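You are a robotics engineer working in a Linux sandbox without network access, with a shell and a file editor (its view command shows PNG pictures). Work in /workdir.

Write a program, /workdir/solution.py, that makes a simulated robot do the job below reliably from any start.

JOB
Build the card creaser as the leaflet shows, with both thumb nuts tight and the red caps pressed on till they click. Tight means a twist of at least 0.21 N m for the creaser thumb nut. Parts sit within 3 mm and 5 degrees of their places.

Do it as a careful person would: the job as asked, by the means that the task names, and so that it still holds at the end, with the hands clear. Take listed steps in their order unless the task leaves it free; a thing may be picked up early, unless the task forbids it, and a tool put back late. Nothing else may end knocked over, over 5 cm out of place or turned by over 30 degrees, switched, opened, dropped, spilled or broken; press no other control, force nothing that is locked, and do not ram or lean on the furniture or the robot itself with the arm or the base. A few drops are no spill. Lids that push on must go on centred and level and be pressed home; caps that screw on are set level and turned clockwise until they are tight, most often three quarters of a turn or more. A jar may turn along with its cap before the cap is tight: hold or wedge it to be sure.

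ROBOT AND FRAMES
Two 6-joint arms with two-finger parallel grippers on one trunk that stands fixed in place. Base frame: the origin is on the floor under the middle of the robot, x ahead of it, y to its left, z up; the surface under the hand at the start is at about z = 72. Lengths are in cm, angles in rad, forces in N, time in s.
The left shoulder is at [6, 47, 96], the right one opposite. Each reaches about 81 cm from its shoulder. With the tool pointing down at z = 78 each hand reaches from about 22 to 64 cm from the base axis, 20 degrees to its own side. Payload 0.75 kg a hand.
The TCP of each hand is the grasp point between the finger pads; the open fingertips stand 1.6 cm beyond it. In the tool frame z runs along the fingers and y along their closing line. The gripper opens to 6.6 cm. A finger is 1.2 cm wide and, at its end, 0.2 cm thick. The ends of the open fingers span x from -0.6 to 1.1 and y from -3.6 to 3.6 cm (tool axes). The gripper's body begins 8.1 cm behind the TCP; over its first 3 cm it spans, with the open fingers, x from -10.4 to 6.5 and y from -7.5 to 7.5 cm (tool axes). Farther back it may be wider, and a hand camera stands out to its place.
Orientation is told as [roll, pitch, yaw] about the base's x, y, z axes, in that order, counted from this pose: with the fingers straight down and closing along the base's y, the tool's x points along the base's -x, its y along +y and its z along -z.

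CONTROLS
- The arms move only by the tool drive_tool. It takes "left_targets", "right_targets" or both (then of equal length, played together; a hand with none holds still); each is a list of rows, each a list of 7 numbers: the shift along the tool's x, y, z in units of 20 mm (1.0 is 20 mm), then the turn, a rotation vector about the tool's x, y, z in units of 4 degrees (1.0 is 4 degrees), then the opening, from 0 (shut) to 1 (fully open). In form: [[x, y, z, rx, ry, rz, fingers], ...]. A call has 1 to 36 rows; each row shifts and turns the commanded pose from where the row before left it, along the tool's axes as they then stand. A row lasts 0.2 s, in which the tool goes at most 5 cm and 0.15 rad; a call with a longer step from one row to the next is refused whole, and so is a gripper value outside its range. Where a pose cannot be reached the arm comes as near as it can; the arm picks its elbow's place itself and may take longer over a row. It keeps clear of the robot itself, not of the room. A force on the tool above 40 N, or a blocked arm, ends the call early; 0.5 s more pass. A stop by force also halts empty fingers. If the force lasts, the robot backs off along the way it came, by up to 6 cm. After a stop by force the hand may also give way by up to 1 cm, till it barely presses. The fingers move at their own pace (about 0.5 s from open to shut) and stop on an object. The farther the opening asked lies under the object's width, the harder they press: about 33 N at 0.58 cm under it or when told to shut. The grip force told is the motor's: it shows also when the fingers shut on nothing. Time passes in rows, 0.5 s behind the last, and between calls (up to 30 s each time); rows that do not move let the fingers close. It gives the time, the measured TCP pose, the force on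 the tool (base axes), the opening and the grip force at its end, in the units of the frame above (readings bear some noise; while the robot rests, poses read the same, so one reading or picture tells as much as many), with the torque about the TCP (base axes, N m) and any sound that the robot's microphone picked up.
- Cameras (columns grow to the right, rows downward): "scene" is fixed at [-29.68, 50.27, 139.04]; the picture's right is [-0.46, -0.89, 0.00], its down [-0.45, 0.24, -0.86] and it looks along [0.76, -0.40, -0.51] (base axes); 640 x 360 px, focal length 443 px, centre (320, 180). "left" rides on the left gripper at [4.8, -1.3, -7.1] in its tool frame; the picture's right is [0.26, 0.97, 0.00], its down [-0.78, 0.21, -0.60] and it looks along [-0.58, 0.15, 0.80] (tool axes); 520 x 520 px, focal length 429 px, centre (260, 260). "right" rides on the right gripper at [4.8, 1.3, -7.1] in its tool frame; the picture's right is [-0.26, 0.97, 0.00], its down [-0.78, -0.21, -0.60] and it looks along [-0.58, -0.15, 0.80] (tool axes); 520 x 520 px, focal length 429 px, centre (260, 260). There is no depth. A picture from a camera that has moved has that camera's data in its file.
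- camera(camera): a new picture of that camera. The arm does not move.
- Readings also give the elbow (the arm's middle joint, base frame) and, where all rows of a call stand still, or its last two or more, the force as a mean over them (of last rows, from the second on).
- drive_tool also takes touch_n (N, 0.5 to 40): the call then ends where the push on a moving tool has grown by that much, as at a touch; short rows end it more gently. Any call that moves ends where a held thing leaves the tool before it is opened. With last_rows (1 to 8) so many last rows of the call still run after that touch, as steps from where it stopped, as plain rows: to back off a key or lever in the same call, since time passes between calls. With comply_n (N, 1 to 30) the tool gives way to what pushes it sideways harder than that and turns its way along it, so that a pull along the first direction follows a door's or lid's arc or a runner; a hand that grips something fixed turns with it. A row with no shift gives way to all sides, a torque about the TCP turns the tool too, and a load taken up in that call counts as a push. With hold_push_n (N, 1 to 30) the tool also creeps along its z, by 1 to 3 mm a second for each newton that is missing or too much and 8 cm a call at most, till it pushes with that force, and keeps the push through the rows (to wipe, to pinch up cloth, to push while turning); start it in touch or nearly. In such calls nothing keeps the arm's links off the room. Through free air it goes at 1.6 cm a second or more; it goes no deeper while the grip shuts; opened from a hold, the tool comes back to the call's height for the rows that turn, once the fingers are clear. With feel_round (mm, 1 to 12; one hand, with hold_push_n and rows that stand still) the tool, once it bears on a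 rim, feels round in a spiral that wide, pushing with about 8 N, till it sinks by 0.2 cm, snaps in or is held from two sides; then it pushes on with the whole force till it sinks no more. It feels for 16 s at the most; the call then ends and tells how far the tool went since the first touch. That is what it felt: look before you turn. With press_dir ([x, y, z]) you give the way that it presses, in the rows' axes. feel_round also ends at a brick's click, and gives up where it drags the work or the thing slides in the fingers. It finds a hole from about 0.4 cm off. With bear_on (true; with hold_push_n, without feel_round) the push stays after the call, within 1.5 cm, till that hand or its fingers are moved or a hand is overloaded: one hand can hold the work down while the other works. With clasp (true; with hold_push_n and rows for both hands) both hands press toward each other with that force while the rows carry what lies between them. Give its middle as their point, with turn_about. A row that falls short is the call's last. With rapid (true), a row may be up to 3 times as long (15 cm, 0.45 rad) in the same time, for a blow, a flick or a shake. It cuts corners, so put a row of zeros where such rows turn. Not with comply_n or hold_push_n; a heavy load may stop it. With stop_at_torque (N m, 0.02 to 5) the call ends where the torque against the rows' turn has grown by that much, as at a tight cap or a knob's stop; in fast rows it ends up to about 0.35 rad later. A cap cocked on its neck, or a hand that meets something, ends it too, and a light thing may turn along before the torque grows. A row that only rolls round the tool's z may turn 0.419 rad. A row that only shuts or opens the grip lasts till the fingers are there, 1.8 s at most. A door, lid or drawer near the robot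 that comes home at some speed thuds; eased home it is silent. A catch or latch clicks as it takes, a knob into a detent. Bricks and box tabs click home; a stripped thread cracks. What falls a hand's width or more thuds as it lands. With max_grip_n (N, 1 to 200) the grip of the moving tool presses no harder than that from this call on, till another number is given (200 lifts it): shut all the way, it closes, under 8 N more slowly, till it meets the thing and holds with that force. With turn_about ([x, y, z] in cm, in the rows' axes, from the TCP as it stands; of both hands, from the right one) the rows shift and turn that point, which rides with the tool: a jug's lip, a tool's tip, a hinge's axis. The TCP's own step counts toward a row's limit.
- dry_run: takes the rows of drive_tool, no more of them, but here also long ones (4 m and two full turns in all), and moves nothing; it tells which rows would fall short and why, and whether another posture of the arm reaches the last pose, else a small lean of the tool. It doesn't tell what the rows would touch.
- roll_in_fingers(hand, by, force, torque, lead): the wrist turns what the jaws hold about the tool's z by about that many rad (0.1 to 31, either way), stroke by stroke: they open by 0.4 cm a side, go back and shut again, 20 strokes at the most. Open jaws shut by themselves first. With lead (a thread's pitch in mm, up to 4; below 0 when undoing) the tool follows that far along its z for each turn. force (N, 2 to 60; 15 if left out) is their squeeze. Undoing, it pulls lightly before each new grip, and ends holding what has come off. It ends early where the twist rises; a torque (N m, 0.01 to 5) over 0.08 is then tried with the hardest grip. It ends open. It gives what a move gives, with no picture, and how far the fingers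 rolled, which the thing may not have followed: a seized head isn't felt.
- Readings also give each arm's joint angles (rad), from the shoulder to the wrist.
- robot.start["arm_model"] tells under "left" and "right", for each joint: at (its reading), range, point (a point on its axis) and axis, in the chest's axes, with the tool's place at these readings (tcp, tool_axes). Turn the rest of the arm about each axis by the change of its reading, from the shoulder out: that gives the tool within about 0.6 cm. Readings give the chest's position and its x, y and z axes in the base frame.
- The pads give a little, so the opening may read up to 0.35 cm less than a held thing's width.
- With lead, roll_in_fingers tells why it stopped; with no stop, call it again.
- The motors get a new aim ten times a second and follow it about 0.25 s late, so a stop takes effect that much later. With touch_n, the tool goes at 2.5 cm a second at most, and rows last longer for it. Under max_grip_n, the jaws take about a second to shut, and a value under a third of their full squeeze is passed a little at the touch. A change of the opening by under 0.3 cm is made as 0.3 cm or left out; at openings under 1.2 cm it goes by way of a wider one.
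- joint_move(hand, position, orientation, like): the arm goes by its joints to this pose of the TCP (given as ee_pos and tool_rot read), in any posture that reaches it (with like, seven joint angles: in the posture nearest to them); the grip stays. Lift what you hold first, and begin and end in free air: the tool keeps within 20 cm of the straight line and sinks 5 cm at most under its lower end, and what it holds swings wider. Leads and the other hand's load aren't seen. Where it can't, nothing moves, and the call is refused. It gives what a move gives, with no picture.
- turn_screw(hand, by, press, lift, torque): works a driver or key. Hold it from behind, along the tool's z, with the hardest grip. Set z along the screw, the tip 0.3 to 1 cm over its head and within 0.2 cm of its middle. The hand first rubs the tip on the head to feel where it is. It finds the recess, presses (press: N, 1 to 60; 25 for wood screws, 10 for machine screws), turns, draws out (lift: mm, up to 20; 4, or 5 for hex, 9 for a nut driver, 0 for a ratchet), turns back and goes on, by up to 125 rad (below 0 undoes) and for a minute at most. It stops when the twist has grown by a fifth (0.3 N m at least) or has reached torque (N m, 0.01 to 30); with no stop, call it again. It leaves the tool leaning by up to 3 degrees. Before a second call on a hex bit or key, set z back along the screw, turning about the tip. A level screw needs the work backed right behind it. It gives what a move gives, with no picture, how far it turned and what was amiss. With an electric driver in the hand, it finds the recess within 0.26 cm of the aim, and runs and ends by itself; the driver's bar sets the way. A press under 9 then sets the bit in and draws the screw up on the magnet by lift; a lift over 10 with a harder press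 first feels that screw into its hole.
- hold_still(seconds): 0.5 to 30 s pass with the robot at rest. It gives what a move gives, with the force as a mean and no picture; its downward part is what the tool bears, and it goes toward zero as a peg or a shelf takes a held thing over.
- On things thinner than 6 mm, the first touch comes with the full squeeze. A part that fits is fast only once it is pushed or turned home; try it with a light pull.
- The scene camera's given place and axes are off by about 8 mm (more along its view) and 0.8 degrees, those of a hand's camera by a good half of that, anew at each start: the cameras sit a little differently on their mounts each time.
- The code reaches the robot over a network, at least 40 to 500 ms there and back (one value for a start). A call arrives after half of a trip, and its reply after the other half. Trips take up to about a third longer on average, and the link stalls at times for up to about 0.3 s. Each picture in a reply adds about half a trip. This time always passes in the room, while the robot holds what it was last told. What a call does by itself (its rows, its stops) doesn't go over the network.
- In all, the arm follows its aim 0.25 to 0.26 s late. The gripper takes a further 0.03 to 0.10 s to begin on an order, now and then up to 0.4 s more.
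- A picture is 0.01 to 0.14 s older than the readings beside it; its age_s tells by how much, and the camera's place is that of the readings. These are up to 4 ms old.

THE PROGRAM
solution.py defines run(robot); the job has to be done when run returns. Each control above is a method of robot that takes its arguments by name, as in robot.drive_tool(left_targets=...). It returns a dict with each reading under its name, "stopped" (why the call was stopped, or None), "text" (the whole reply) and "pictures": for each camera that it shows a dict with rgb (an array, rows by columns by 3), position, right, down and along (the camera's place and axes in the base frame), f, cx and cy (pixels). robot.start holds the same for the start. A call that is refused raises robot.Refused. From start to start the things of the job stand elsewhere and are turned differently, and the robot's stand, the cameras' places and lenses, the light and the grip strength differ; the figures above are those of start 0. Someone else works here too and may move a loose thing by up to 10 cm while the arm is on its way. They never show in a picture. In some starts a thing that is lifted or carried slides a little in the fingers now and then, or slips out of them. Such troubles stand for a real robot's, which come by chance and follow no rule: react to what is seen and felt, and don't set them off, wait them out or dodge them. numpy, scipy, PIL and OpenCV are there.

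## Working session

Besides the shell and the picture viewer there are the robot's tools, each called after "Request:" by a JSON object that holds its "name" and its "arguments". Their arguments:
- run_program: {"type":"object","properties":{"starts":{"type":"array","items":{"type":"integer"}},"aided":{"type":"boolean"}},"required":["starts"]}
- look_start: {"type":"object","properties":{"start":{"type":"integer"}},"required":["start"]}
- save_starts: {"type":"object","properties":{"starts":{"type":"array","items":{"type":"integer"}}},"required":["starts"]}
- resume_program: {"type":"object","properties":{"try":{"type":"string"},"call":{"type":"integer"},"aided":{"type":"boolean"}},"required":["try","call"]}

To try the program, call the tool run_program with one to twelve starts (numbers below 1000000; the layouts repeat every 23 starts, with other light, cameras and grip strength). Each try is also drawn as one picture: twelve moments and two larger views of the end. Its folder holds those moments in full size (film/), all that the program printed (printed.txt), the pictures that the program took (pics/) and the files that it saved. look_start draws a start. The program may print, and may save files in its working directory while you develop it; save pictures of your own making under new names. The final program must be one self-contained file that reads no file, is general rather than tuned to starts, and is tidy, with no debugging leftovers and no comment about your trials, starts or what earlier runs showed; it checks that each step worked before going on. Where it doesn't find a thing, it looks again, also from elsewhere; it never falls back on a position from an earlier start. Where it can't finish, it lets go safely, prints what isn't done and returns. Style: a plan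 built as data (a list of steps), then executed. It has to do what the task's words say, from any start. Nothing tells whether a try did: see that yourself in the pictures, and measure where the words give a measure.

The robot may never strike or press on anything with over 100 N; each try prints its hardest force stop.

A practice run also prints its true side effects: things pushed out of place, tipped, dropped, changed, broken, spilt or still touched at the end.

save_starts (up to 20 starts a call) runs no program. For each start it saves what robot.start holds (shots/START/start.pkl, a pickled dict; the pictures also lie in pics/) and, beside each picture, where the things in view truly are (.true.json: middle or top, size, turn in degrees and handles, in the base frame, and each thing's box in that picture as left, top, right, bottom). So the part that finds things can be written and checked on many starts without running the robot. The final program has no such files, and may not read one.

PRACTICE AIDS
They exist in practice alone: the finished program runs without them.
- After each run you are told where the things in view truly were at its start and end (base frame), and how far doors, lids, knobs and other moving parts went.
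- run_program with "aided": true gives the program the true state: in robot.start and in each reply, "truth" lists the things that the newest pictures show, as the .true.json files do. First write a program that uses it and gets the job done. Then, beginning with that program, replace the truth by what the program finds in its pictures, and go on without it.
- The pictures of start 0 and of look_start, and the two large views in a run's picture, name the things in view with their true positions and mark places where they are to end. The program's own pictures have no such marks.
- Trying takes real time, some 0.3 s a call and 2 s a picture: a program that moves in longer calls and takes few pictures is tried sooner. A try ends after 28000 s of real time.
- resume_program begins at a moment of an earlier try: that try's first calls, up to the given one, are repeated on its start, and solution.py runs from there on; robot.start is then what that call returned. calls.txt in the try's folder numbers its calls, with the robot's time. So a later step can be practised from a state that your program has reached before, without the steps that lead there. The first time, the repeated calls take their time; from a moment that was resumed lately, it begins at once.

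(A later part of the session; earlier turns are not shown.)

View /workdir/v/a.png

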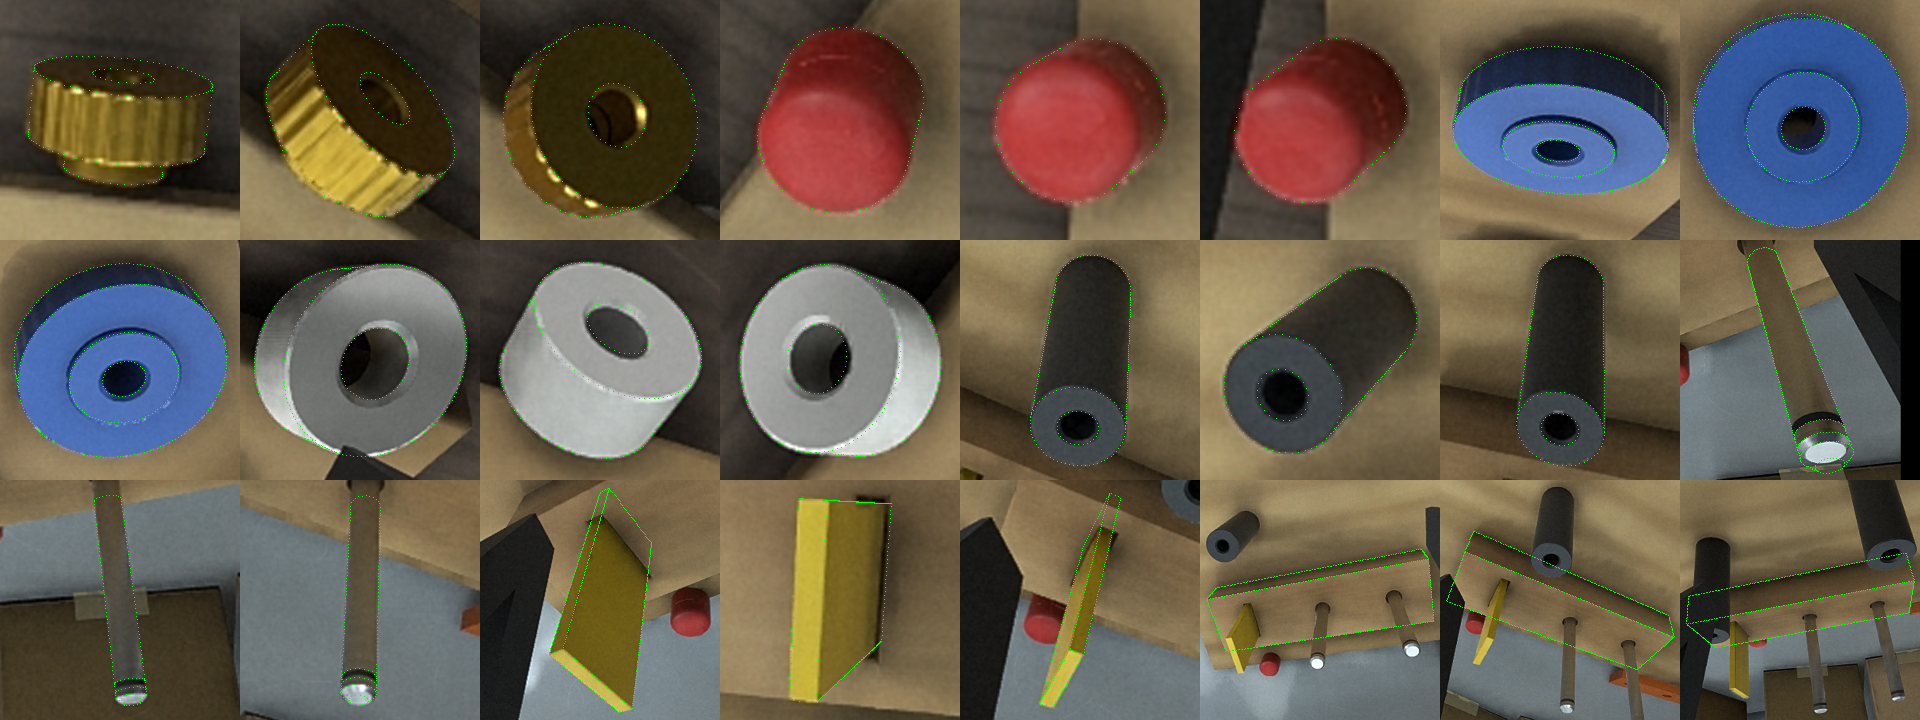

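```bash
cd /workdir && ls -la && cat src/a_geom.py && cat src/b_shapes.py
```

```text
total 1030484
drwxr-xr-x  8 agent agent      4096 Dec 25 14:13 .
drwxr-xr-x 22 root  root       4096 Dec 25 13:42 ..
-rw-r--r--  1 agent agent 517429803 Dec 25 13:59 D.pkl
-rw-r--r--  1 agent agent 537666342 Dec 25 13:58 all.pkl
-rw-r--r--  1 agent agent      1576 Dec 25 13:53 exp_lib.py
-rw-r--r--  1 agent agent      5683 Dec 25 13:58 fit0.py
-rw-r--r--  1 agent agent      1399 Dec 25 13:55 kin.py
-rw-r--r--  1 agent agent       613 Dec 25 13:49 mont.py
drwxr-xr-x  2 agent agent      4096 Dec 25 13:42 pics
-rw-r--r--  1 agent agent       666 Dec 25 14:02 plot.py
drwxr-xr-x 11 agent agent      4096 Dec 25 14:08 runs
drwxr-xr-x 29 agent agent      4096 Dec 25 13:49 shots
-rw-r--r--  1 agent agent      2483 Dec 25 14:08 solution.py
drwxr-xr-x  2 agent agent      4096 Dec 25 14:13 src
drwxr-xr-x  3 agent agent      4096 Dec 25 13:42 start0
-rw-r--r--  1 agent agent       652 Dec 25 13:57 t1.py
-rw-r--r--  1 agent agent      1085 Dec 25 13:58 t2.py
-rw-r--r--  1 agent agent      2030 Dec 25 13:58 t3.py
-rw-r--r--  1 agent agent       944 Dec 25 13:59 t4.py
-rw-r--r--  1 agent agent       377 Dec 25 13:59 t5.py
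-rw-r--r--  1 agent agent      1620 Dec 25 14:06 t6.py
-rw-r--r--  1 agent agent      2028 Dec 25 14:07 t7.py
-rw-r--r--  1 agent agent      2305 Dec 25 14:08 t7b.py
-rw-r--r--  1 agent agent      4171 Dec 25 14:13 t8.py
drwxr-xr-x  2 agent agent      4096 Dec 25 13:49 v
"""Builds the card creaser: finds each part with the hand cameras, grips it, and fits it as the leaflet shows.

Lengths are in cm and angles in rad. Poses are 4x4 matrices in the robot's base frame.
"""
import itertools
from dataclasses import dataclass, field

import cv2
import numpy as np
from scipy.spatial.transform import Rotation

X, Y, Z = np.eye(3)
HANDS = ("left", "right")
TABLE_Z, BOARD_Z, PLATE_Z = 72.0, 73.2, 74.8


class Setback(Exception):
    """An attempt went wrong; the step can be tried again."""


# ---------------------------------------------------------------- geometry

def unit(v):
    v = np.asarray(v, float)
    return v / np.maximum(np.linalg.norm(v, axis=-1, keepdims=True), 1e-12)


def norm(v):
    return float(np.linalg.norm(v))


def angle(a, b):
    return float(np.arccos(np.clip(unit(a) @ unit(b), -1, 1)))


def turn(rotvec):
    rotvec = np.asarray(rotvec, float)
    return cv2.Rodrigues(rotvec)[0] if rotvec.ndim == 1 else Rotation.from_rotvec(rotvec).as_matrix()


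def rotvec(matrix):
    return Rotation.from_matrix(matrix).as_rotvec()


def turn_onto(a, b):
    """The smallest rotation that takes direction a to direction b."""
    axis = np.cross(a, b)
    if norm(axis) < 1e-9:
        axis = np.cross(a, X if abs(a[0]) < 0.9 else Y)
    return turn(unit(axis) * angle(a, b))


def pose(position=(0, 0, 0), rotation=None):
    rotation = np.eye(3) if rotation is None else rotation
    out = np.zeros(np.broadcast_shapes(np.shape(position)[:-1], rotation.shape[:-2]) + (4, 4))
    out[..., :3, :3], out[..., :3, 3], out[..., 3, 3] = rotation, position, 1
    return out


def inverse(frame):
    back = np.swapaxes(frame[..., :3, :3], -1, -2)
    return pose(-(back @ frame[..., :3, 3:])[..., 0], back)


def apply(frame, points):
    return points @ frame[:3, :3].T + frame[:3, 3]


def shifted(frame, shift):
    out = np.array(frame)
    out[..., :3, 3] += shift
    return out


def nudged(frame, change):
    """The frame shifted by change[:3] and turned about its own origin by change[3:]."""
    return pose(frame[:3, 3] + change[:3], turn(change[3:6]) @ frame[:3, :3])


def difference(frame, origin):
    return np.r_[frame[:3, 3] - origin[:3, 3], rotvec(frame[:3, :3] @ origin[:3, :3].T)]


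def spun(frame, by):
    """The frame turned about its own z axis."""
    return frame @ pose(rotation=turn(np.multiply.outer(by, Z)))


def solve_robustly(residuals, start, weights, scales, rounds=3):
    """Gauss-Newton in which residuals far beyond their scale lose their say."""
    x = np.array(start, float)
    for _ in range(rounds):
        r = residuals(x)
        jacobian = np.stack([(residuals(x + 1e-5 * e) - r) / 1e-5 for e in np.eye(len(x))], 1)
        w = weights / (1 + (r / scales) ** 2) ** 2
        x -= np.linalg.solve(jacobian.T @ (jacobian * w[:, None]) + 1e-6 * np.eye(len(x)), jacobian.T @ (w * r))
    return x


# ---------------------------------------------------------------- shapes

def segment(a, b, spacing):
    a, b = np.asarray(a, float), np.asarray(b, float)
    count = max(1, int(norm(b - a) / spacing))
    return a + ((np.arange(count) + 0.5) / count)[:, None] * (b - a), np.tile(unit(b - a), (count, 1))


def circle(centre, radius, spacing):
    a = np.linspace(0, 2 * np.pi, max(8, int(2 * np.pi * radius / spacing)), endpoint=False)
    out = np.c_[np.cos(a), np.sin(a), 0 * a]
    return centre + radius * out, np.cross(Z, out)


@dataclass
class Shape:
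    """A rigid thing as it stands in the finished creaser.

    turned: (x, y, profile) of each round body; a profile lists (radius, z, is the rim sharp) from foot to top
    blocks: (low corner, high corner) of each box
    holes: (x, y, z, radius) of each hole's mouth
    lines: further straight edges
    """
    turned: list = field(default_factory=list)
    blocks: list = field(default_factory=list)
    holes: list = field(default_factory=list)
    lines: list = field(default_factory=list)

    def __post_init__(self):
        self.drums = [(x, y, min(a[0], b[0]), a[1], b[1]) for x, y, profile in self.turned
                      for a, b in zip(profile, profile[1:]) if b[1] > a[1]]
        bodies = [np.vstack([circle(np.array([x, y, z]), r, r / 4)[0] for r, z, _ in profile])
                  for x, y, profile in self.turned]
        bodies += [np.array(list(itertools.product(*zip(low, high)))) for low, high in self.blocks]
        self.bodies, self.corners = bodies, np.vstack(bodies)
        self.half = np.abs(self.corners).max(0)

    def edges(self, eye, spacing):
        """Points and tangents of the edges that show from an eye (own frame), and which of them rim a hole."""
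        found = [segment(a, b, spacing) for a, b in self.lines]
        for low, high in self.blocks:
            corners = np.array(list(itertools.product(*zip(low, high))))
            found += [segment(corners[i], corners[i | bit], spacing) for i in range(8) for bit in (1, 2, 4)
                      if not i & bit]
        for x, y, profile in self.turned:
            found += self.round_edges(np.array([x, y, 0.0]), profile, eye, spacing)
        plain = sum(len(points) for points, _ in found)
        found += [circle(np.array([x, y, z]), r, spacing) for x, y, z, r in self.holes]
        points, tangents = np.vstack([e[0] for e in found]), np.vstack([e[1] for e in found])
        seen = ~self.hides(points, eye)
        return points[seen], tangents[seen], (np.arange(len(points)) >= plain)[seen]

    @staticmethod
    def round_edges(foot, profile, eye, spacing):
        outline = np.array([(0, profile[0][1])] + [p[:2] for p in profile] + [(0, profile[-1][1])])
        normals = unit(np.diff(outline, axis=0)[:, ::-1] * [1, -1])
        sight, found = eye - foot, []
        for k, (r, z, sharp) in enumerate(profile):
            points, tangents = circle(foot + z * Z, r, spacing)
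            if not sharp:
                out = (points - foot)[:, :2] / r
                facing = [n[0] * (out @ sight[:2] - r) + n[1] * (sight[2] - z) > 0 for n in normals[k:k + 2]]
                points, tangents = points[facing[0] != facing[1]], tangents[facing[0] != facing[1]]
            found.append((points, tangents))
        for (r0, z0), (r1, z1), n in zip(outline[1:], outline[2:], normals[1:]):
            cosine = (r0 - n[1] / n[0] * (sight[2] - z0)) / max(norm(sight[:2]), 1e-9) if n[0] > 0.1 else 2
            for side in (1, -1) if abs(cosine) < 1 else ():
                a = np.arctan2(sight[1], sight[0]) + side * np.arccos(cosine)
                out = np.array([np.cos(a), np.sin(a), 0])
                found.append(segment(foot + r0 * out + z0 * Z, foot + r1 * out + z1 * Z, spacing))
        return found

    def hides(self, points, eye, skin=0.02):
        """Which of the points lie behind the shape as seen from the eye (own frame)."""
        way = eye - points
        way = np.where(np.abs(way) < 1e-9, 1e-9, way)
        hidden = np.zeros(len(points), bool)
        for low, high in self.blocks:
            a, b = (np.add(low, skin) - points) / way, (np.subtract(high, skin) - points) / way
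            hidden |= np.maximum(np.minimum(a, b).max(1), 0) < np.minimum(np.maximum(a, b).min(1), 1)
        flat = (way[:, :2] ** 2).sum(1)
        for x, y, r, z0, z1 in self.drums:
            off = points[:, :2] - (x, y)
            middle = -(off * way[:, :2]).sum(1) / flat
            half = np.sqrt(np.maximum(middle ** 2 - ((off ** 2).sum(1) - (r - skin) ** 2) / flat, 0))
            a, b = (z0 + skin - points[:, 2]) / way[:, 2], (z1 - skin - points[:, 2]) / way[:, 2]
            hidden |= (np.maximum(np.maximum(middle - half, np.minimum(a, b)), 0)
                       < np.minimum(np.minimum(middle + half, np.maximum(a, b)), 1))
        return hidden

    def distance(self, points):
        """Distance of points (own frame) from the solid; below zero inside it."""
        gaps = [np.abs(points - np.add(low, high) / 2) - np.subtract(high, low) / 2 for low, high in self.blocks]
        for x, y, profile in self.turned:
            z0, z1 = profile[0][1], profile[-1][1]
            gaps.append(np.stack([np.hypot(points[..., 0] - x, points[..., 1] - y) - max(p[0] for p in profile),
                                  np.abs(points[..., 2] - (z0 + z1) / 2) - (z1 - z0) / 2], -1))
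        return np.min([np.linalg.norm(np.maximum(g, 0), axis=-1) + np.minimum(g.max(-1), 0) for g in gaps], 0)


def round_shape(profile, bore=0.0, ends=(0, -1)):
    return Shape(turned=[(0, 0, profile)], holes=[(0, 0, profile[end][1], bore) for end in ends if bore])


def block_shape(half, holes=()):
    return Shape(blocks=[(np.negative(half), np.array(half))],
                 holes=[(0, y, side * half[2], r) for y, r in holes for side in (1, -1)])
```

```bash
cd /workdir && cat kin.py exp_lib.py fit0.py mont.py && cat solution.py
```

```text
import numpy as np,pickle
from scipy.spatial.transform import Rotation as Rot
R0=np.diag([-1.,1,-1])
def rot(rpy): return Rot.from_euler('xyz',rpy).as_matrix()@R0
def rv(v): return Rot.from_rotvec(v).as_matrix()
def lg(R): return Rot.from_matrix(R).as_rotvec()
IDX=[0,1,3,4,5,6]
class Kin:
    def __init__(s,start,h):
        m=start['arm_model'][h]; c=np.array(start['chest position']); C=np.array(start['chest axes']).T
        s.at=np.array(m['at'])[IDX]; s.pt=np.array(m['point'])[IDX]@C.T+c; s.ax=np.array(m['axis'])[IDX]@C.T
        s.ax/=np.linalg.norm(s.ax,axis=1)[:,None]
        s.tcp=C@np.array(m['tcp'])+c; s.R=Rot.from_matrix(C@np.array(m['tool_axes']).T).as_matrix(); s.rng=np.array(m['range'])[IDX]
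    def fk(s,q,full=False):
        R=np.eye(3);t=np.zeros(3);P=[];A=[];Rs=[]
        for i in range(6):
            p=R@s.pt[i]+t;a=R@s.ax[i];P.append(p);A.append(a)
            Q=rv(a*(q[i]-s.at[i]));R=Q@R;t=Q@(t-p)+p
        p=R@s.tcp+t
        if full: return p,R@s.R,np.array(P),np.array(A)
        return p,R@s.R
    def jac(s,q):
        p,R,P,A=s.fk(q,True)
        return np.vstack([np.cross(A,p-P).T,A.T])
    def ik(s,p,R,q):
        q=np.array(q,float)
        for _ in range(30):
            a,B=s.fk(q);e=np.r_[p-a,lg(R@B.T)]
            d=np.linalg.solve(s.jac(q),e); q+=d*min(1,0.4/max(1e-9,np.abs(d).max()))
            if np.abs(d).max()<1e-7:break
        return q
import numpy as np, json, time, pickle
from scipy.spatial.transform import Rotation as Rot
R0=np.diag([-1.,1,-1])
def rot(rpy): return Rot.from_euler('xyz',rpy).as_matrix()@R0
class A:
    def __init__(s,robot):
        s.r=robot; s.last=robot.start; s.cmd={h:s.pose(h) for h in ('left','right')}; s.log=[('start',None,None,robot.start)]; s.g={'left':1,'right':1}
    def pose(s,h): return np.array(s.last[h+'_ee_pos']),rot(s.last[h+'_tool_rot'])
    def rows(s,h,p,R,g,step=3,n=None):
        p0,Ra=s.cmd[h]; p=np.array(p,float)
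        rv=Rot.from_matrix(Ra.T@R).as_rotvec()
        n=n or int(max(1,np.ceil(np.linalg.norm(p-p0)/step),np.ceil(np.linalg.norm(rv)/0.12)))
        rows=[];Rc=Ra
        for i in range(n):
            rows.append([float(v) for v in list(Rc.T@(p-p0)/n/2)+list(rv/n/np.radians(4))+[g]]); Rc=Rc@Rot.from_rotvec(rv/n).as_matrix()
        s.cmd[h]=(p,R)
        return rows
    def go(s,h,p,R,g=None,step=3,n=None,**k):
        if g is not None: s.g[h]=g
        rows=s.rows(h,p,R,s.g[h],step,n)
        s.last=s.r.drive_tool(**{h+'_targets':rows},**k)
        s.log.append(('go',h,s.cmd[h],s.last))
        if s.last['stopped']: print('STOP',h,p,s.last['stopped'])
    def cam(s,h):
        r=s.r.camera(camera=h); s.log.append(('cam',h,None,r)); return r['pictures'][h]
    def save(s): pickle.dump(s.log,open('log.pkl','wb'))
def look_at(h,target,dist,pitch,yaw,roll=0):
    R=rot([roll,pitch,yaw]); sg=1 if h=='left' else -1
    along=R@np.array([-0.58,0.15*sg,0.80]); c=np.array(target)-dist*along
    return c-R@np.array([4.8,-1.3*sg,-7.1]),R
import numpy as np,cv2,pickle
from kin import *
def unit(v): return v/np.linalg.norm(v,axis=-1,keepdims=True)
class View:
    def __init__(s,p):
        s.rgb=p['rgb'];s.f=p['f'];s.c=np.array([p['cx'],p['cy']])-0.5
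        s.R=Rot.from_matrix(np.array([p['right'],p['down'],p['along']]).T).as_matrix();s.t=np.array(p['position'],float)
        s.img=cv2.GaussianBlur(s.rgb.astype(np.float32),(0,0),0.6); s.ok=np.ones(s.rgb.shape[:2],np.uint8)
    def px(s,P,R=None,t=None,f=None):
        v=(P-(s.t if t is None else t))@(s.R if R is None else R)
        return v[...,:2]/v[...,2:]*(f or s.f)+s.c
    def ray(s,uv):
        uv=np.array(uv,float);return unit(np.concatenate([(uv-s.c)/s.f,np.ones(uv.shape[:-1]+(1,))],-1)@s.R.T)
def circle(c,r,n):
    a=np.linspace(0,2*np.pi,n,endpoint=False);u=np.c_[np.cos(a),np.sin(a),0*a]
    return np.array(c)+r*u,np.c_[-u[:,1],u[:,0],0*a]
def line(a,b,n):
    a=np.array(a,float);b=np.array(b,float);return a+((np.arange(n)+0.5)/n)[:,None]*(b-a),np.tile(unit(b-a),(n,1))
def flanks(c,r,z0,z1,eye,n):
    d=np.array(eye[:2])-c;D=np.linalg.norm(d);out=[]
    for sg in (1,-1):
        a=np.arctan2(d[1],d[0])+sg*np.arccos(min(1,r/D));p=np.array(c)+r*np.array([np.cos(a),np.sin(a)])
        out.append(line([*p,z0],[*p,z1],n))
    return out
def hidden(P,eye,cyls=(),boxes=(),eps=0.03):
    d=eye-P;out=np.zeros(len(P),bool);d=np.where(np.abs(d)<1e-9,1e-9,d)
    for lo,hi in boxes:
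        a=(np.array(lo)+eps-P)/d;b=(np.array(hi)-eps-P)/d
        out|=np.maximum(np.minimum(a,b).max(1),0)<np.minimum(np.maximum(a,b).min(1),1)
    for x,y,r,z0,z1 in cyls:
        o=P[:,:2]-[x,y];A=(d[:,:2]**2).sum(1);B=(o*d[:,:2]).sum(1);q=B*B-A*((o*o).sum(1)-(r-eps)**2);sq=np.sqrt(np.maximum(q,0))
        a=(z0+eps-P[:,2])/d[:,2];b=(z1-eps-P[:,2])/d[:,2]
        out|=(q>0)&(np.maximum(np.maximum((-B-sq)/A,np.minimum(a,b)),0)<np.minimum(np.minimum((-B+sq)/A,np.maximum(a,b)),1))
    return out
def search(v,uv,tn,sig):
    L=int(2*sig+3);s=np.arange(-L,L+1);n=np.c_[tn[:,1],-tn[:,0]]
    prof=0
    for k in (-1.5,0,1.5):
        X=(uv[:,None]+s[None,:,None]*n[:,None]+k*tn[:,None]).astype(np.float32)
        prof=prof+cv2.remap(v.img,X[...,0],X[...,1],cv2.INTER_LINEAR,borderMode=cv2.BORDER_REPLICATE)/3
    g=np.linalg.norm(prof[:,2:]-prof[:,:-2],axis=2);s=s[1:-1]
    pk=(g[:,1:-1]>=g[:,:-2])&(g[:,1:-1]>g[:,2:]);m=g[:,1:-1]
    sc=pk*m/(m+25)*np.exp(-0.5*(s[1:-1]/sig)**2);k=sc.argmax(1);i=np.arange(len(uv))
    a,b,c=g[i,k],g[i,k+1],g[i,k+2]
    off=s[k+1]+np.clip(0.5*(a-c)/np.minimum(a-2*b+c,-1e-6),-1,1)
    return off,n,np.where((b>8)&(sc[i,k]>0),b/(b+25),0)
def base_edges(g,eye):
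    xf,xb,hw,hh,hp,H,T,s0,s1,sw,rh,rp,rt,sy=g
    E=[];C=[(xf,-hw),(xf,hw),(xb,hw),(xb,-hw)];S=[(s0,sy-sw),(s0,sy+sw),(s1,sy+sw),(s1,sy-sw)]
    for k in range(4):
        E.append(line([*C[k],0],[*C[k-1],0],30 if k%2 else 20)); E.append(line([*S[k],0],[*S[k-1],0],3 if k%2 else 10))
        if k==1: E.append(line([*C[k],-T],[*C[k-1],-T],15))
    for y in (-1,1):
        E.append(circle([0,y*hh,0],rh,16));E.append(circle([0,y*hp,H],rt,14));E+=flanks([0,y*hp],rp,0.5,H-0.3,eye,20)
    P=np.vstack([e[0] for e in E]);Tn=np.vstack([e[1] for e in E])
    return P,Tn,~hidden(P,eye,[(0,hp,rp,0,H-0.15),(0,-hp,rp,0,H-0.15)],[([xf,-hw,-T],[xb,hw,0])])
def gauss_newton(fun,x,w,scale,iters=4):
    x=np.array(x,float)
    for _ in range(iters):
        r=fun(x);J=np.stack([(fun(x+1e-5*e)-r)/1e-5 for e in np.eye(len(x))],1)
        W=w/(1+(r/scale)**2)**2
        x-=np.linalg.solve(J.T@(J*W[:,None])+1e-6*np.eye(len(x)),J.T@(W*r))
    return x
def match(v,P,Tn,vis,sig):
    uv=v.px(P);tn=unit(v.px(P+0.01*Tn)-uv);h,w=v.ok.shape
    ins=vis&(uv[:,0]>2)&(uv[:,1]>2)&(uv[:,0]<w-3)&(uv[:,1]<h-3)&((P-v.t)@v.R[:,2]>1)
    ui=np.clip(uv,0,[w-1,h-1]).astype(int);ins&=v.ok[ui[:,1],ui[:,0]]>0
    off,n,wt=search(v,uv,tn,sig)
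    return uv+off[:,None]*n,n,wt*ins,ins,off
def fit_cam(v,B,g,sigs=(10,8,6,4,3,2,1.5,1.5)):
    for sig in sigs:
        P,Tn,vis=base_edges(g,v.t-B);P=P+B
        tg,n,w,ins,off=match(v,P,Tn,vis,sig)
        x=gauss_newton(lambda x:((v.px(P,rv(x[:3])@v.R,v.t+x[3:])-tg)*n).sum(1),np.zeros(6),w,sig,3)
        v.R=rv(x[:3])@v.R;v.t=v.t+x[3:]
    return ((np.abs(off)<1)&(w>0)).sum()/max(1,ins.sum()),ins.sum()
def draw(v,P,vis=None,z=2,im=None,col=(0,255,0)):
    if im is None: im=cv2.resize(v.rgb[...,::-1],None,fx=z,fy=z,interpolation=cv2.INTER_CUBIC)
    for u in (v.px(P if vis is None else P[vis])+0.5)*z-0.5:
        if np.abs(u).max()<1e4: cv2.circle(im,(int(round(u[0]*8)),int(round(u[1]*8))),8,col,-1,cv2.LINE_AA,3)
    return im
def load(run):
    L=pickle.load(open(f'runs/{run}/log.pkl','rb'));out=[];last=L[0][3];prev=last
    for k,h,c,r in L:
        if k=='cam':
            v=View(r['pictures'][h]);v.h=h;v.read=last;v.prev=prev;v.R0=v.R.copy();v.t0=v.t.copy();out.append(v)
        else: prev=last;last=r
    return L[0][3],out
G=np.array([-7.18,3.94,9.48,2.2,7.5,9.85,1.55,-6.495,-3.064,0.296,0.579,0.387,0.295,-1.205])
def finger_mask(vs):
    m=np.max([cv2.GaussianBlur(v.rgb,(0,0),2).max(2) for v in vs],0)<95
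    return (cv2.dilate(m.astype(np.uint8),np.ones((9,9)))==0).astype(np.uint8)
def coarse(v,B,g):
    f=v.img+4;blue=((f[...,2]/f[...,0]>0.85)&(f[...,2]/f[...,0]<1.8)).astype(np.float32)*v.ok
    xf,xb,hw=g[:3];C=np.array([(xf,-hw,0),(xf,hw,0),(xb,hw,0),(xb,-hw,0)])+B
    T=np.zeros((520,520),np.float32);cv2.fillPoly(T,[v.px(C).astype(np.int32)],1);T=T-0.7*(cv2.dilate(T,np.ones((41,41)))-T)
    r=cv2.matchTemplate(cv2.copyMakeBorder((blue*2-1)*v.ok,80,80,80,80,0).astype(np.float32),T,cv2.TM_CCORR)
    d=np.array(cv2.minMaxLoc(r)[3])-80;u=v.px(C.mean(0));a=v.ray(u+d);b=v.ray(u)
    v.R=rv(np.cross(a,b))@v.R
import sys,cv2,numpy as np
def mont(files,cols,out,scale=1.0,labels=None):
    ims=[cv2.imread(f) if isinstance(f,str) else f for f in files]
    ims=[cv2.resize(i,None,fx=scale,fy=scale,interpolation=cv2.INTER_CUBIC if scale>1 else cv2.INTER_AREA) for i in ims]
    h=max(i.shape[0] for i in ims);w=max(i.shape[1] for i in ims)
    rows=(len(ims)+cols-1)//cols
    M=np.zeros((rows*h,cols*w,3),np.uint8)
    for k,i in enumerate(ims):
        r,c=divmod(k,cols);M[r*h:r*h+i.shape[0],c*w:c*w+i.shape[1]]=i
        if labels: cv2.putText(M,str(labels[k]),(c*w+4,r*h+18),0,0.6,(0,255,255),2)
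    cv2.imwrite(out,M)
import numpy as np, json, time, pickle
from scipy.spatial.transform import Rotation as Rot
R0=np.diag([-1.,1,-1])
def rot(rpy): return Rot.from_euler('xyz',rpy).as_matrix()@R0
class A:
    def __init__(s,robot):
        s.r=robot; s.last=robot.start; s.cmd={h:s.pose(h) for h in ('left','right')}; s.log=[('start',None,None,robot.start)]; s.g={'left':1,'right':1}
    def pose(s,h): return np.array(s.last[h+'_ee_pos']),rot(s.last[h+'_tool_rot'])
    def rows(s,h,p,R,g,step=3,n=None):
        p0,Ra=s.cmd[h]; p=np.array(p,float)
        rv=Rot.from_matrix(Ra.T@R).as_rotvec()
        n=n or int(max(1,np.ceil(np.linalg.norm(p-p0)/step),np.ceil(np.linalg.norm(rv)/0.12)))
        rows=[];Rc=Ra
        for i in range(n):
            rows.append([float(v) for v in list(Rc.T@(p-p0)/n/2)+list(rv/n/np.radians(4))+[g]]); Rc=Rc@Rot.from_rotvec(rv/n).as_matrix()
        s.cmd[h]=(p,R)
        return rows
    def go(s,h,p,R,g=None,step=3,n=None,**k):
        if g is not None: s.g[h]=g
        rows=s.rows(h,p,R,s.g[h],step,n)
        s.last=s.r.drive_tool(**{h+'_targets':rows},**k)
        s.log.append(('go',h,s.cmd[h],s.last))
        if s.last['stopped']: print('STOP',h,p,s.last['stopped'])
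    def cam(s,h):
        r=s.r.camera(camera=h); s.log.append(('cam',h,None,r)); return r['pictures'][h]
    def save(s): pickle.dump(s.log,open('log.pkl','wb'))
def look_at(h,target,dist,pitch,yaw,roll=0):
    R=rot([roll,pitch,yaw]); sg=1 if h=='left' else -1
    along=R@np.array([-0.58,0.15*sg,0.80]); c=np.array(target)-dist*along
    return c-R@np.array([4.8,-1.3*sg,-7.1]),R
def run(robot):
    a=A(robot)
    def shot(h,t,d,pitch,yaw,roll=0):
        p,R=look_at(h,t,d,pitch,yaw,roll)
        a.go(h,p,R,step=1.5);a.last=robot.hold_still(seconds=1.5);a.log.append(('hold',h,None,a.last));a.cam(h)
        if any('reach' in k for k in a.last): print('reach',t)
    a.go('left',[35,35,105],rot([0,0,0]))
    for t in ([31,-20,73],[32,-36,73],[38,-41,74],[62,-38,73]):
        shot('right',t,26,0.45,0.3); shot('right',t,22,0.0,0.9 if t[0]<50 else -0.3)
    shot('right',[56,-32,77],28,-0.4,0);shot('right',[56,-32,77],28,-0.1,0.7);shot('right',[56,-32,77],30,0.3,0)
    a.go('right',[30,-30,100],rot([0,0,0]))
    shot('left',[38,24,74],17,0.4,0);shot('left',[38,24,74],17,-0.4,0);shot('left',[38,17,74],17,-0.3,-0.9)
    shot('left',[33,26,74],17,0.2,-1.2)
    shot('left',[66,54,82],24,-0.5,0.7);shot('left',[72,48,79],20,-0.4,0.7);shot('left',[62,56,78],18,-0.4,0.7)
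    a.save()
```

View /workdir/start0/pics/000_scene.png

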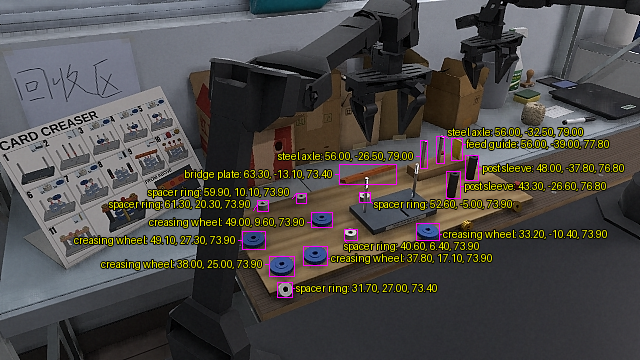

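```bash
cd /workdir && ls runs/008_start0/pics | head -50; ls shots/1 shots/1/pics; cat shots/1/pics/000_scene.true.json | head -c 2500; cat t3.py t7b.py
```

```text
000_left.json
000_left.png
000_right.json
000_right.png
000_scene.json
000_scene.png
005_right.json
005_right.png
009_right.json
009_right.png
012_right.json
012_right.png
016_right.json
016_right.png
020_right.json
020_right.png
023_right.json
023_right.png
027_right.json
027_right.png
031_right.json
031_right.png
034_right.json
034_right.png
038_right.json
038_right.png
042_right.json
042_right.png
047_left.json
047_left.png
051_left.json
051_left.png
054_left.json
054_left.png
058_left.json
058_left.png
062_left.json
062_left.png
066_left.json
066_left.png
069_left.json
069_left.png
shots/1:
pics
start.pkl

shots/1/pics:
000_left.json
000_left.png
000_left.true.json
000_right.json
000_right.png
000_right.true.json
000_scene.json
000_scene.png
000_scene.true.json
{"time_s": 0.0, "things": [{"name": "steel axle", "centre": [46.0, -26.5, 79.0], "size": [1.0, 1.0, 10.5], "yaw": -90.0, "tilt": 0, "foot_top_z": [73.8, 84.3], "box": [446, 143, 455, 171]}, {"name": "steel axle", "centre": [46.0, -32.5, 79.0], "size": [1.0, 1.0, 10.5], "yaw": -90.0, "tilt": 0, "foot_top_z": [73.8, 84.3], "box": [465, 137, 474, 165]}, {"name": "creasing wheel", "centre": [28.0, 25.0, 73.9], "size": [5.2, 5.2, 1.4], "yaw": -90.0, "tilt": 0, "foot_top_z": [73.2, 74.6], "box": [278, 282, 303, 305]}, {"name": "spacer ring", "centre": [51.5, 23.1, 73.9], "size": [2.8, 2.8, 1.4], "yaw": 19.0, "tilt": 0, "foot_top_z": [73.2, 74.6], "box": [257, 211, 269, 223]}, {"name": "creasing wheel", "centre": [23.3, 13.7, 73.9], "size": [5.2, 5.2, 1.4], "yaw": 82.0, "tilt": 0, "foot_top_z": [73.2, 74.6], "box": [336, 281, 358, 295]}, {"name": "spacer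 ring", "centre": [53.2, -0.8, 73.5], "size": [2.8, 2.8, 1.4], "yaw": 94.0, "tilt": 45, "foot_top_z": [71.9, 75.1], "box": [342, 183, 354, 191]}, {"name": "creasing wheel", "centre": [23.3, -16.5, 73.9], "size": [5.2, 5.2, 1.4], "yaw": -67.0, "tilt": 0, "foot_top_z": [73.2, 74.6], "box": [455, 237, 476, 249]}, {"name": "spacer ring", "centre": [34.2, 18.0, 73.9], "size": [2.8, 2.8, 1.4], "yaw": -139.0, "tilt": 0, "foot_top_z": [73.2, 74.6], "box": [303, 255, 316, 268]}, {"name": "creasing wheel", "centre": [36.5, 25.0, 73.9], "size": [5.2, 5.2, 1.4], "yaw": -90.0, "tilt": 0, "foot_top_z": [73.2, 74.6], "box": [265, 254, 289, 275]}, {"name": "spacer ring", "centre": [45.7, 24.0, 73.9], "size": [2.8, 2.8, 1.4], "yaw": -16.0, "tilt": 0, "foot_top_z": [73.2, 74.6], "box": [261, 228, 274, 241]}, {"name": "creasing wheel", "centre": [53.0, 11.6, 73.7], "size": [5.2, 5.2, 1.4], "yaw": 61.0, "tilt": 30, "foot_top_z": [71.3, 76.1], "box": [294, 195, 315, 206]}, {"name": "spacer ring", "centre": [34.0, 5.0, 73.9], "size": [2.8, 2.8, 1.4], "yaw": 73.0, "tilt": 0, "foot_top_z": [73.2, 74.6], "box": [356, 237, 368, 250]}, {"name": "post sleeve", "centre": [51.2, -15.2, 76.8], "size": [2.4, 2.4, 7.1], "yaw": -79.0, "tilt": 0, "foot_top_z": [73.2, 80.3], "box": [395, 154, 407, 180]}, {"name": "post sleeve", "centre": [42.8, -51.4, 73.1], "size": [2.4, 2.4, 7.1], "yaw": -1.0, "tilt": 90, "foot_top_z": [71.5, 74.7], "box": [515, 152, 542, 167]}, {"name": "bridge plate", "centre": [46.5, -9.0, 73.7], "size": [18.4, 3.4, 1.0], "yaw": -90.0, "tilt": 0, "foot_top_z": [73.2, 74.2], "box": [353, 178, 422, 209]}, {"name": "feed guide", "from fit0 import *
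from scipy.optimize import least_squares
np.set_printoptions(precision=2,suppress=True,linewidth=200)
ALL=pickle.load(open('all.pkl','rb'))
def grav(K,q):
    p,R,P,A=K.fk(q,True)
    ms=[(1,(P[1]+P[2])/2,0.8),(2,(P[2]+P[3])/2,0.35),(3,(P[3]+P[4])/2,0.4),(4,(P[4]+P[5])/2,0.12),(5,p+R@[-1.0,0,-11],0.8)]
    return np.array([sum(A[i]@np.cross((c-P[i])/100,[0,0,-9.81*m]) for k,c,m in ms if k>=i) for i in range(6)])
D={}
for run in ['005_start0','005_start3','005_start5']:
    st=pickle.load(open(f'runs/{run}/log.pkl','rb'))[0][3]
    for h in ('right','left'):
        K=Kin(st,h);V=[v for v in ALL if v.run==run and v.h==h and v.q>0.8]
        for v in V:
            v.p=np.array(v.read[h+'_ee_pos']);v.Rt=rot(v.read[h+'_tool_rot']);v.qq=K.ik(v.p,v.Rt,np.array(v.read[h+'_joint angles'])[IDX])
            v.dq=np.sign(v.qq-np.array(v.prev[h+'_joint angles'])[IDX]);v.tau=grav(K,v.qq)
        Rm=Rot.from_matrix([v.Rt.T@v.R0 for v in V]).mean().as_matrix();tm=np.mean([v.Rt.T@(v.t0-v.p) for v in V],0)
        D[run,h]=(K,V,Rm,tm)
        def res(x,mode):
            o=[]
            for v in V:
                q=v.qq+x[:6]+(x[15:21]*v.tau if mode>0 else 0)+(x[21:27]*v.dq if mode==2 else 0)+(x[21:27]*np.tanh(v.tau/0.05) if mode==3 else 0)
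                p,R=K.fk(q);Rc=R@rv(x[6:9])@Rm;tc=p+R@(tm+x[9:12])
                Q=rv([0,0,x[14]]);Rv=Q@v.R;tv=Q@(v.t-v.B)+v.B+[x[12],x[13],-0.1]
                b=v.B+[x[12],x[13],-0.1]
                o+=list(Rc.T@(b-tc)-Rv.T@(b-tv))+list(np.degrees(lg(Rc@Rv.T))/3)
            return np.r_[o,x[:6]*0.3,x[6:9]*3,x[9:12]*0.1,x[14]*3,x[15:]*0.5]
        for mode in (0,1,2,3):
            r=least_squares(res,np.zeros(27),args=(mode,));e=r.fun[:6*len(V)].reshape(-1,6).std(0)*[10,10,10,3,3,3];x=r.x
            print(run[4:],h,mode,'rms',e,'off',np.degrees(x[:6]),'cam',np.degrees(x[6:9]),x[9:12],'B',x[12:14],np.degrees(x[14:15]),'\n      g',np.degrees(x[15:21]),'bl',np.degrees(x[21:27]))
print(np.array([v.tau for v in V]))
pickle.dump(D,open('D.pkl','wb'))
from fit0 import *
from mont import mont
np.set_printoptions(precision=3,suppress=True,linewidth=200)
D=pickle.load(open('D.pkl','rb'))
def finger(g,gap,s):
    a0,a1,i0,i1,o0,o1,c0,c1,sk=g
    return np.array([[c+x*a,s*(gap/2+y),z+(x*sk if z>0 else 0)] for c,a,ys,z in((c0,a0,(i0,o0),1.6),(c1,a1,(i1,o1),-4.0)) for x in(-1,1) for y in ys])
def pts(g,gap,pairs):
    E=[line(finger(g,gap,s)[i],finger(g,gap,s)[j],n) for s,i,j,n in pairs];return np.vstack([e[0] for e in E]),np.vstack([e[1] for e in E])
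def sil(v,g,gap):
    out=[]
    for s in(1,-1):
        F=finger(g,gap,s);u=v.px(F);h=cv2.convexHull(u.astype(np.float32),returnPoints=False)[:,0]
        for i,j in zip(h,np.roll(h,1)):
            if min(i,j)<4: out.append((s,i,j,30 if max(i,j)>3 else int(np.clip(np.linalg.norm(u[i]-u[j])/4,1,10))))
    return out
sets=[]
for run in('006_start3','006_start5'):
    st,vs=load(run)
    for h in('right','left'):
        V=[v for v in vs if v.h==h][:5];_,_,Rm,tm=D['005'+run[3:],h]
        for v in V: v.gap=v.read[h+'_finger_gap']
        sets.append([V,Rm.copy(),tm.copy(),Rm,tm]);print(h,[v.gap for v in V],tm,Rm.T.round(3).tolist())
g=np.array([0.51,2.04,0,0.54,0.17,2.72,0.3,-0.1,0])
PR={0:([-0.13,0.5,-0.09],[-0.56,0.09,0.52]),1:([0.17,-0.2,-0.02],[0.31,-0.09,-0.08]),3:([-0.03,0.17,-0.08],[-0.08,0.2,0.24])}
for it,sig in enumerate([25,20,15,10,8,6,4,3,2,2,2]):
    M=[]
    for k,(V,R,t,_,_) in enumerate(sets):
        for v in V:
            v.R,v.t=R,t;pr=sil(v,g,v.gap);P,T=pts(g,v.gap,pr);tg,n,w,ins,off=match(v,P,T,np.ones(len(P),bool),sig);M.append((k,v,pr,tg,n,w))
    def f(x):
        return np.concatenate([((v.px(pts(g+x[:9],v.gap,pr)[0],rv(x[9+6*k:12+6*k])@v.R,v.t+x[12+6*k:15+6*k])-tg)*n).sum(1) for k,v,pr,tg,n,w in M]+[x[:9]*(3 if it>2 else 300)]+[np.r_[(np.degrees(lg(rv(x[9+6*k:12+6*k])@s[1]@s[3].T))-PR[k][0])*[0,3,0],(s[2]+x[12+6*k:15+6*k]-s[4]-PR[k][1])*[5,0,0]] for k,s in enumerate(sets) if k in PR])
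    w=np.concatenate([m[5] for m in M]+[np.ones(27)]);x=gauss_newton(f,np.zeros(33),w,sig,2);g+=x[:9]
    for k,s in enumerate(sets): s[1]=rv(x[9+6*k:12+6*k])@s[1];s[2]=s[2]+x[12+6*k:15+6*k]
print(g,np.median(np.abs(f(x))[w>0]))
for s in sets: print(np.degrees(lg(s[1]@s[3].T)),s[2]-s[4])
mont([draw(v,pts(g,v.gap,pr)[0],None,1) for k,v,pr,*_ in M[::7]],3,'v/a.png')
```

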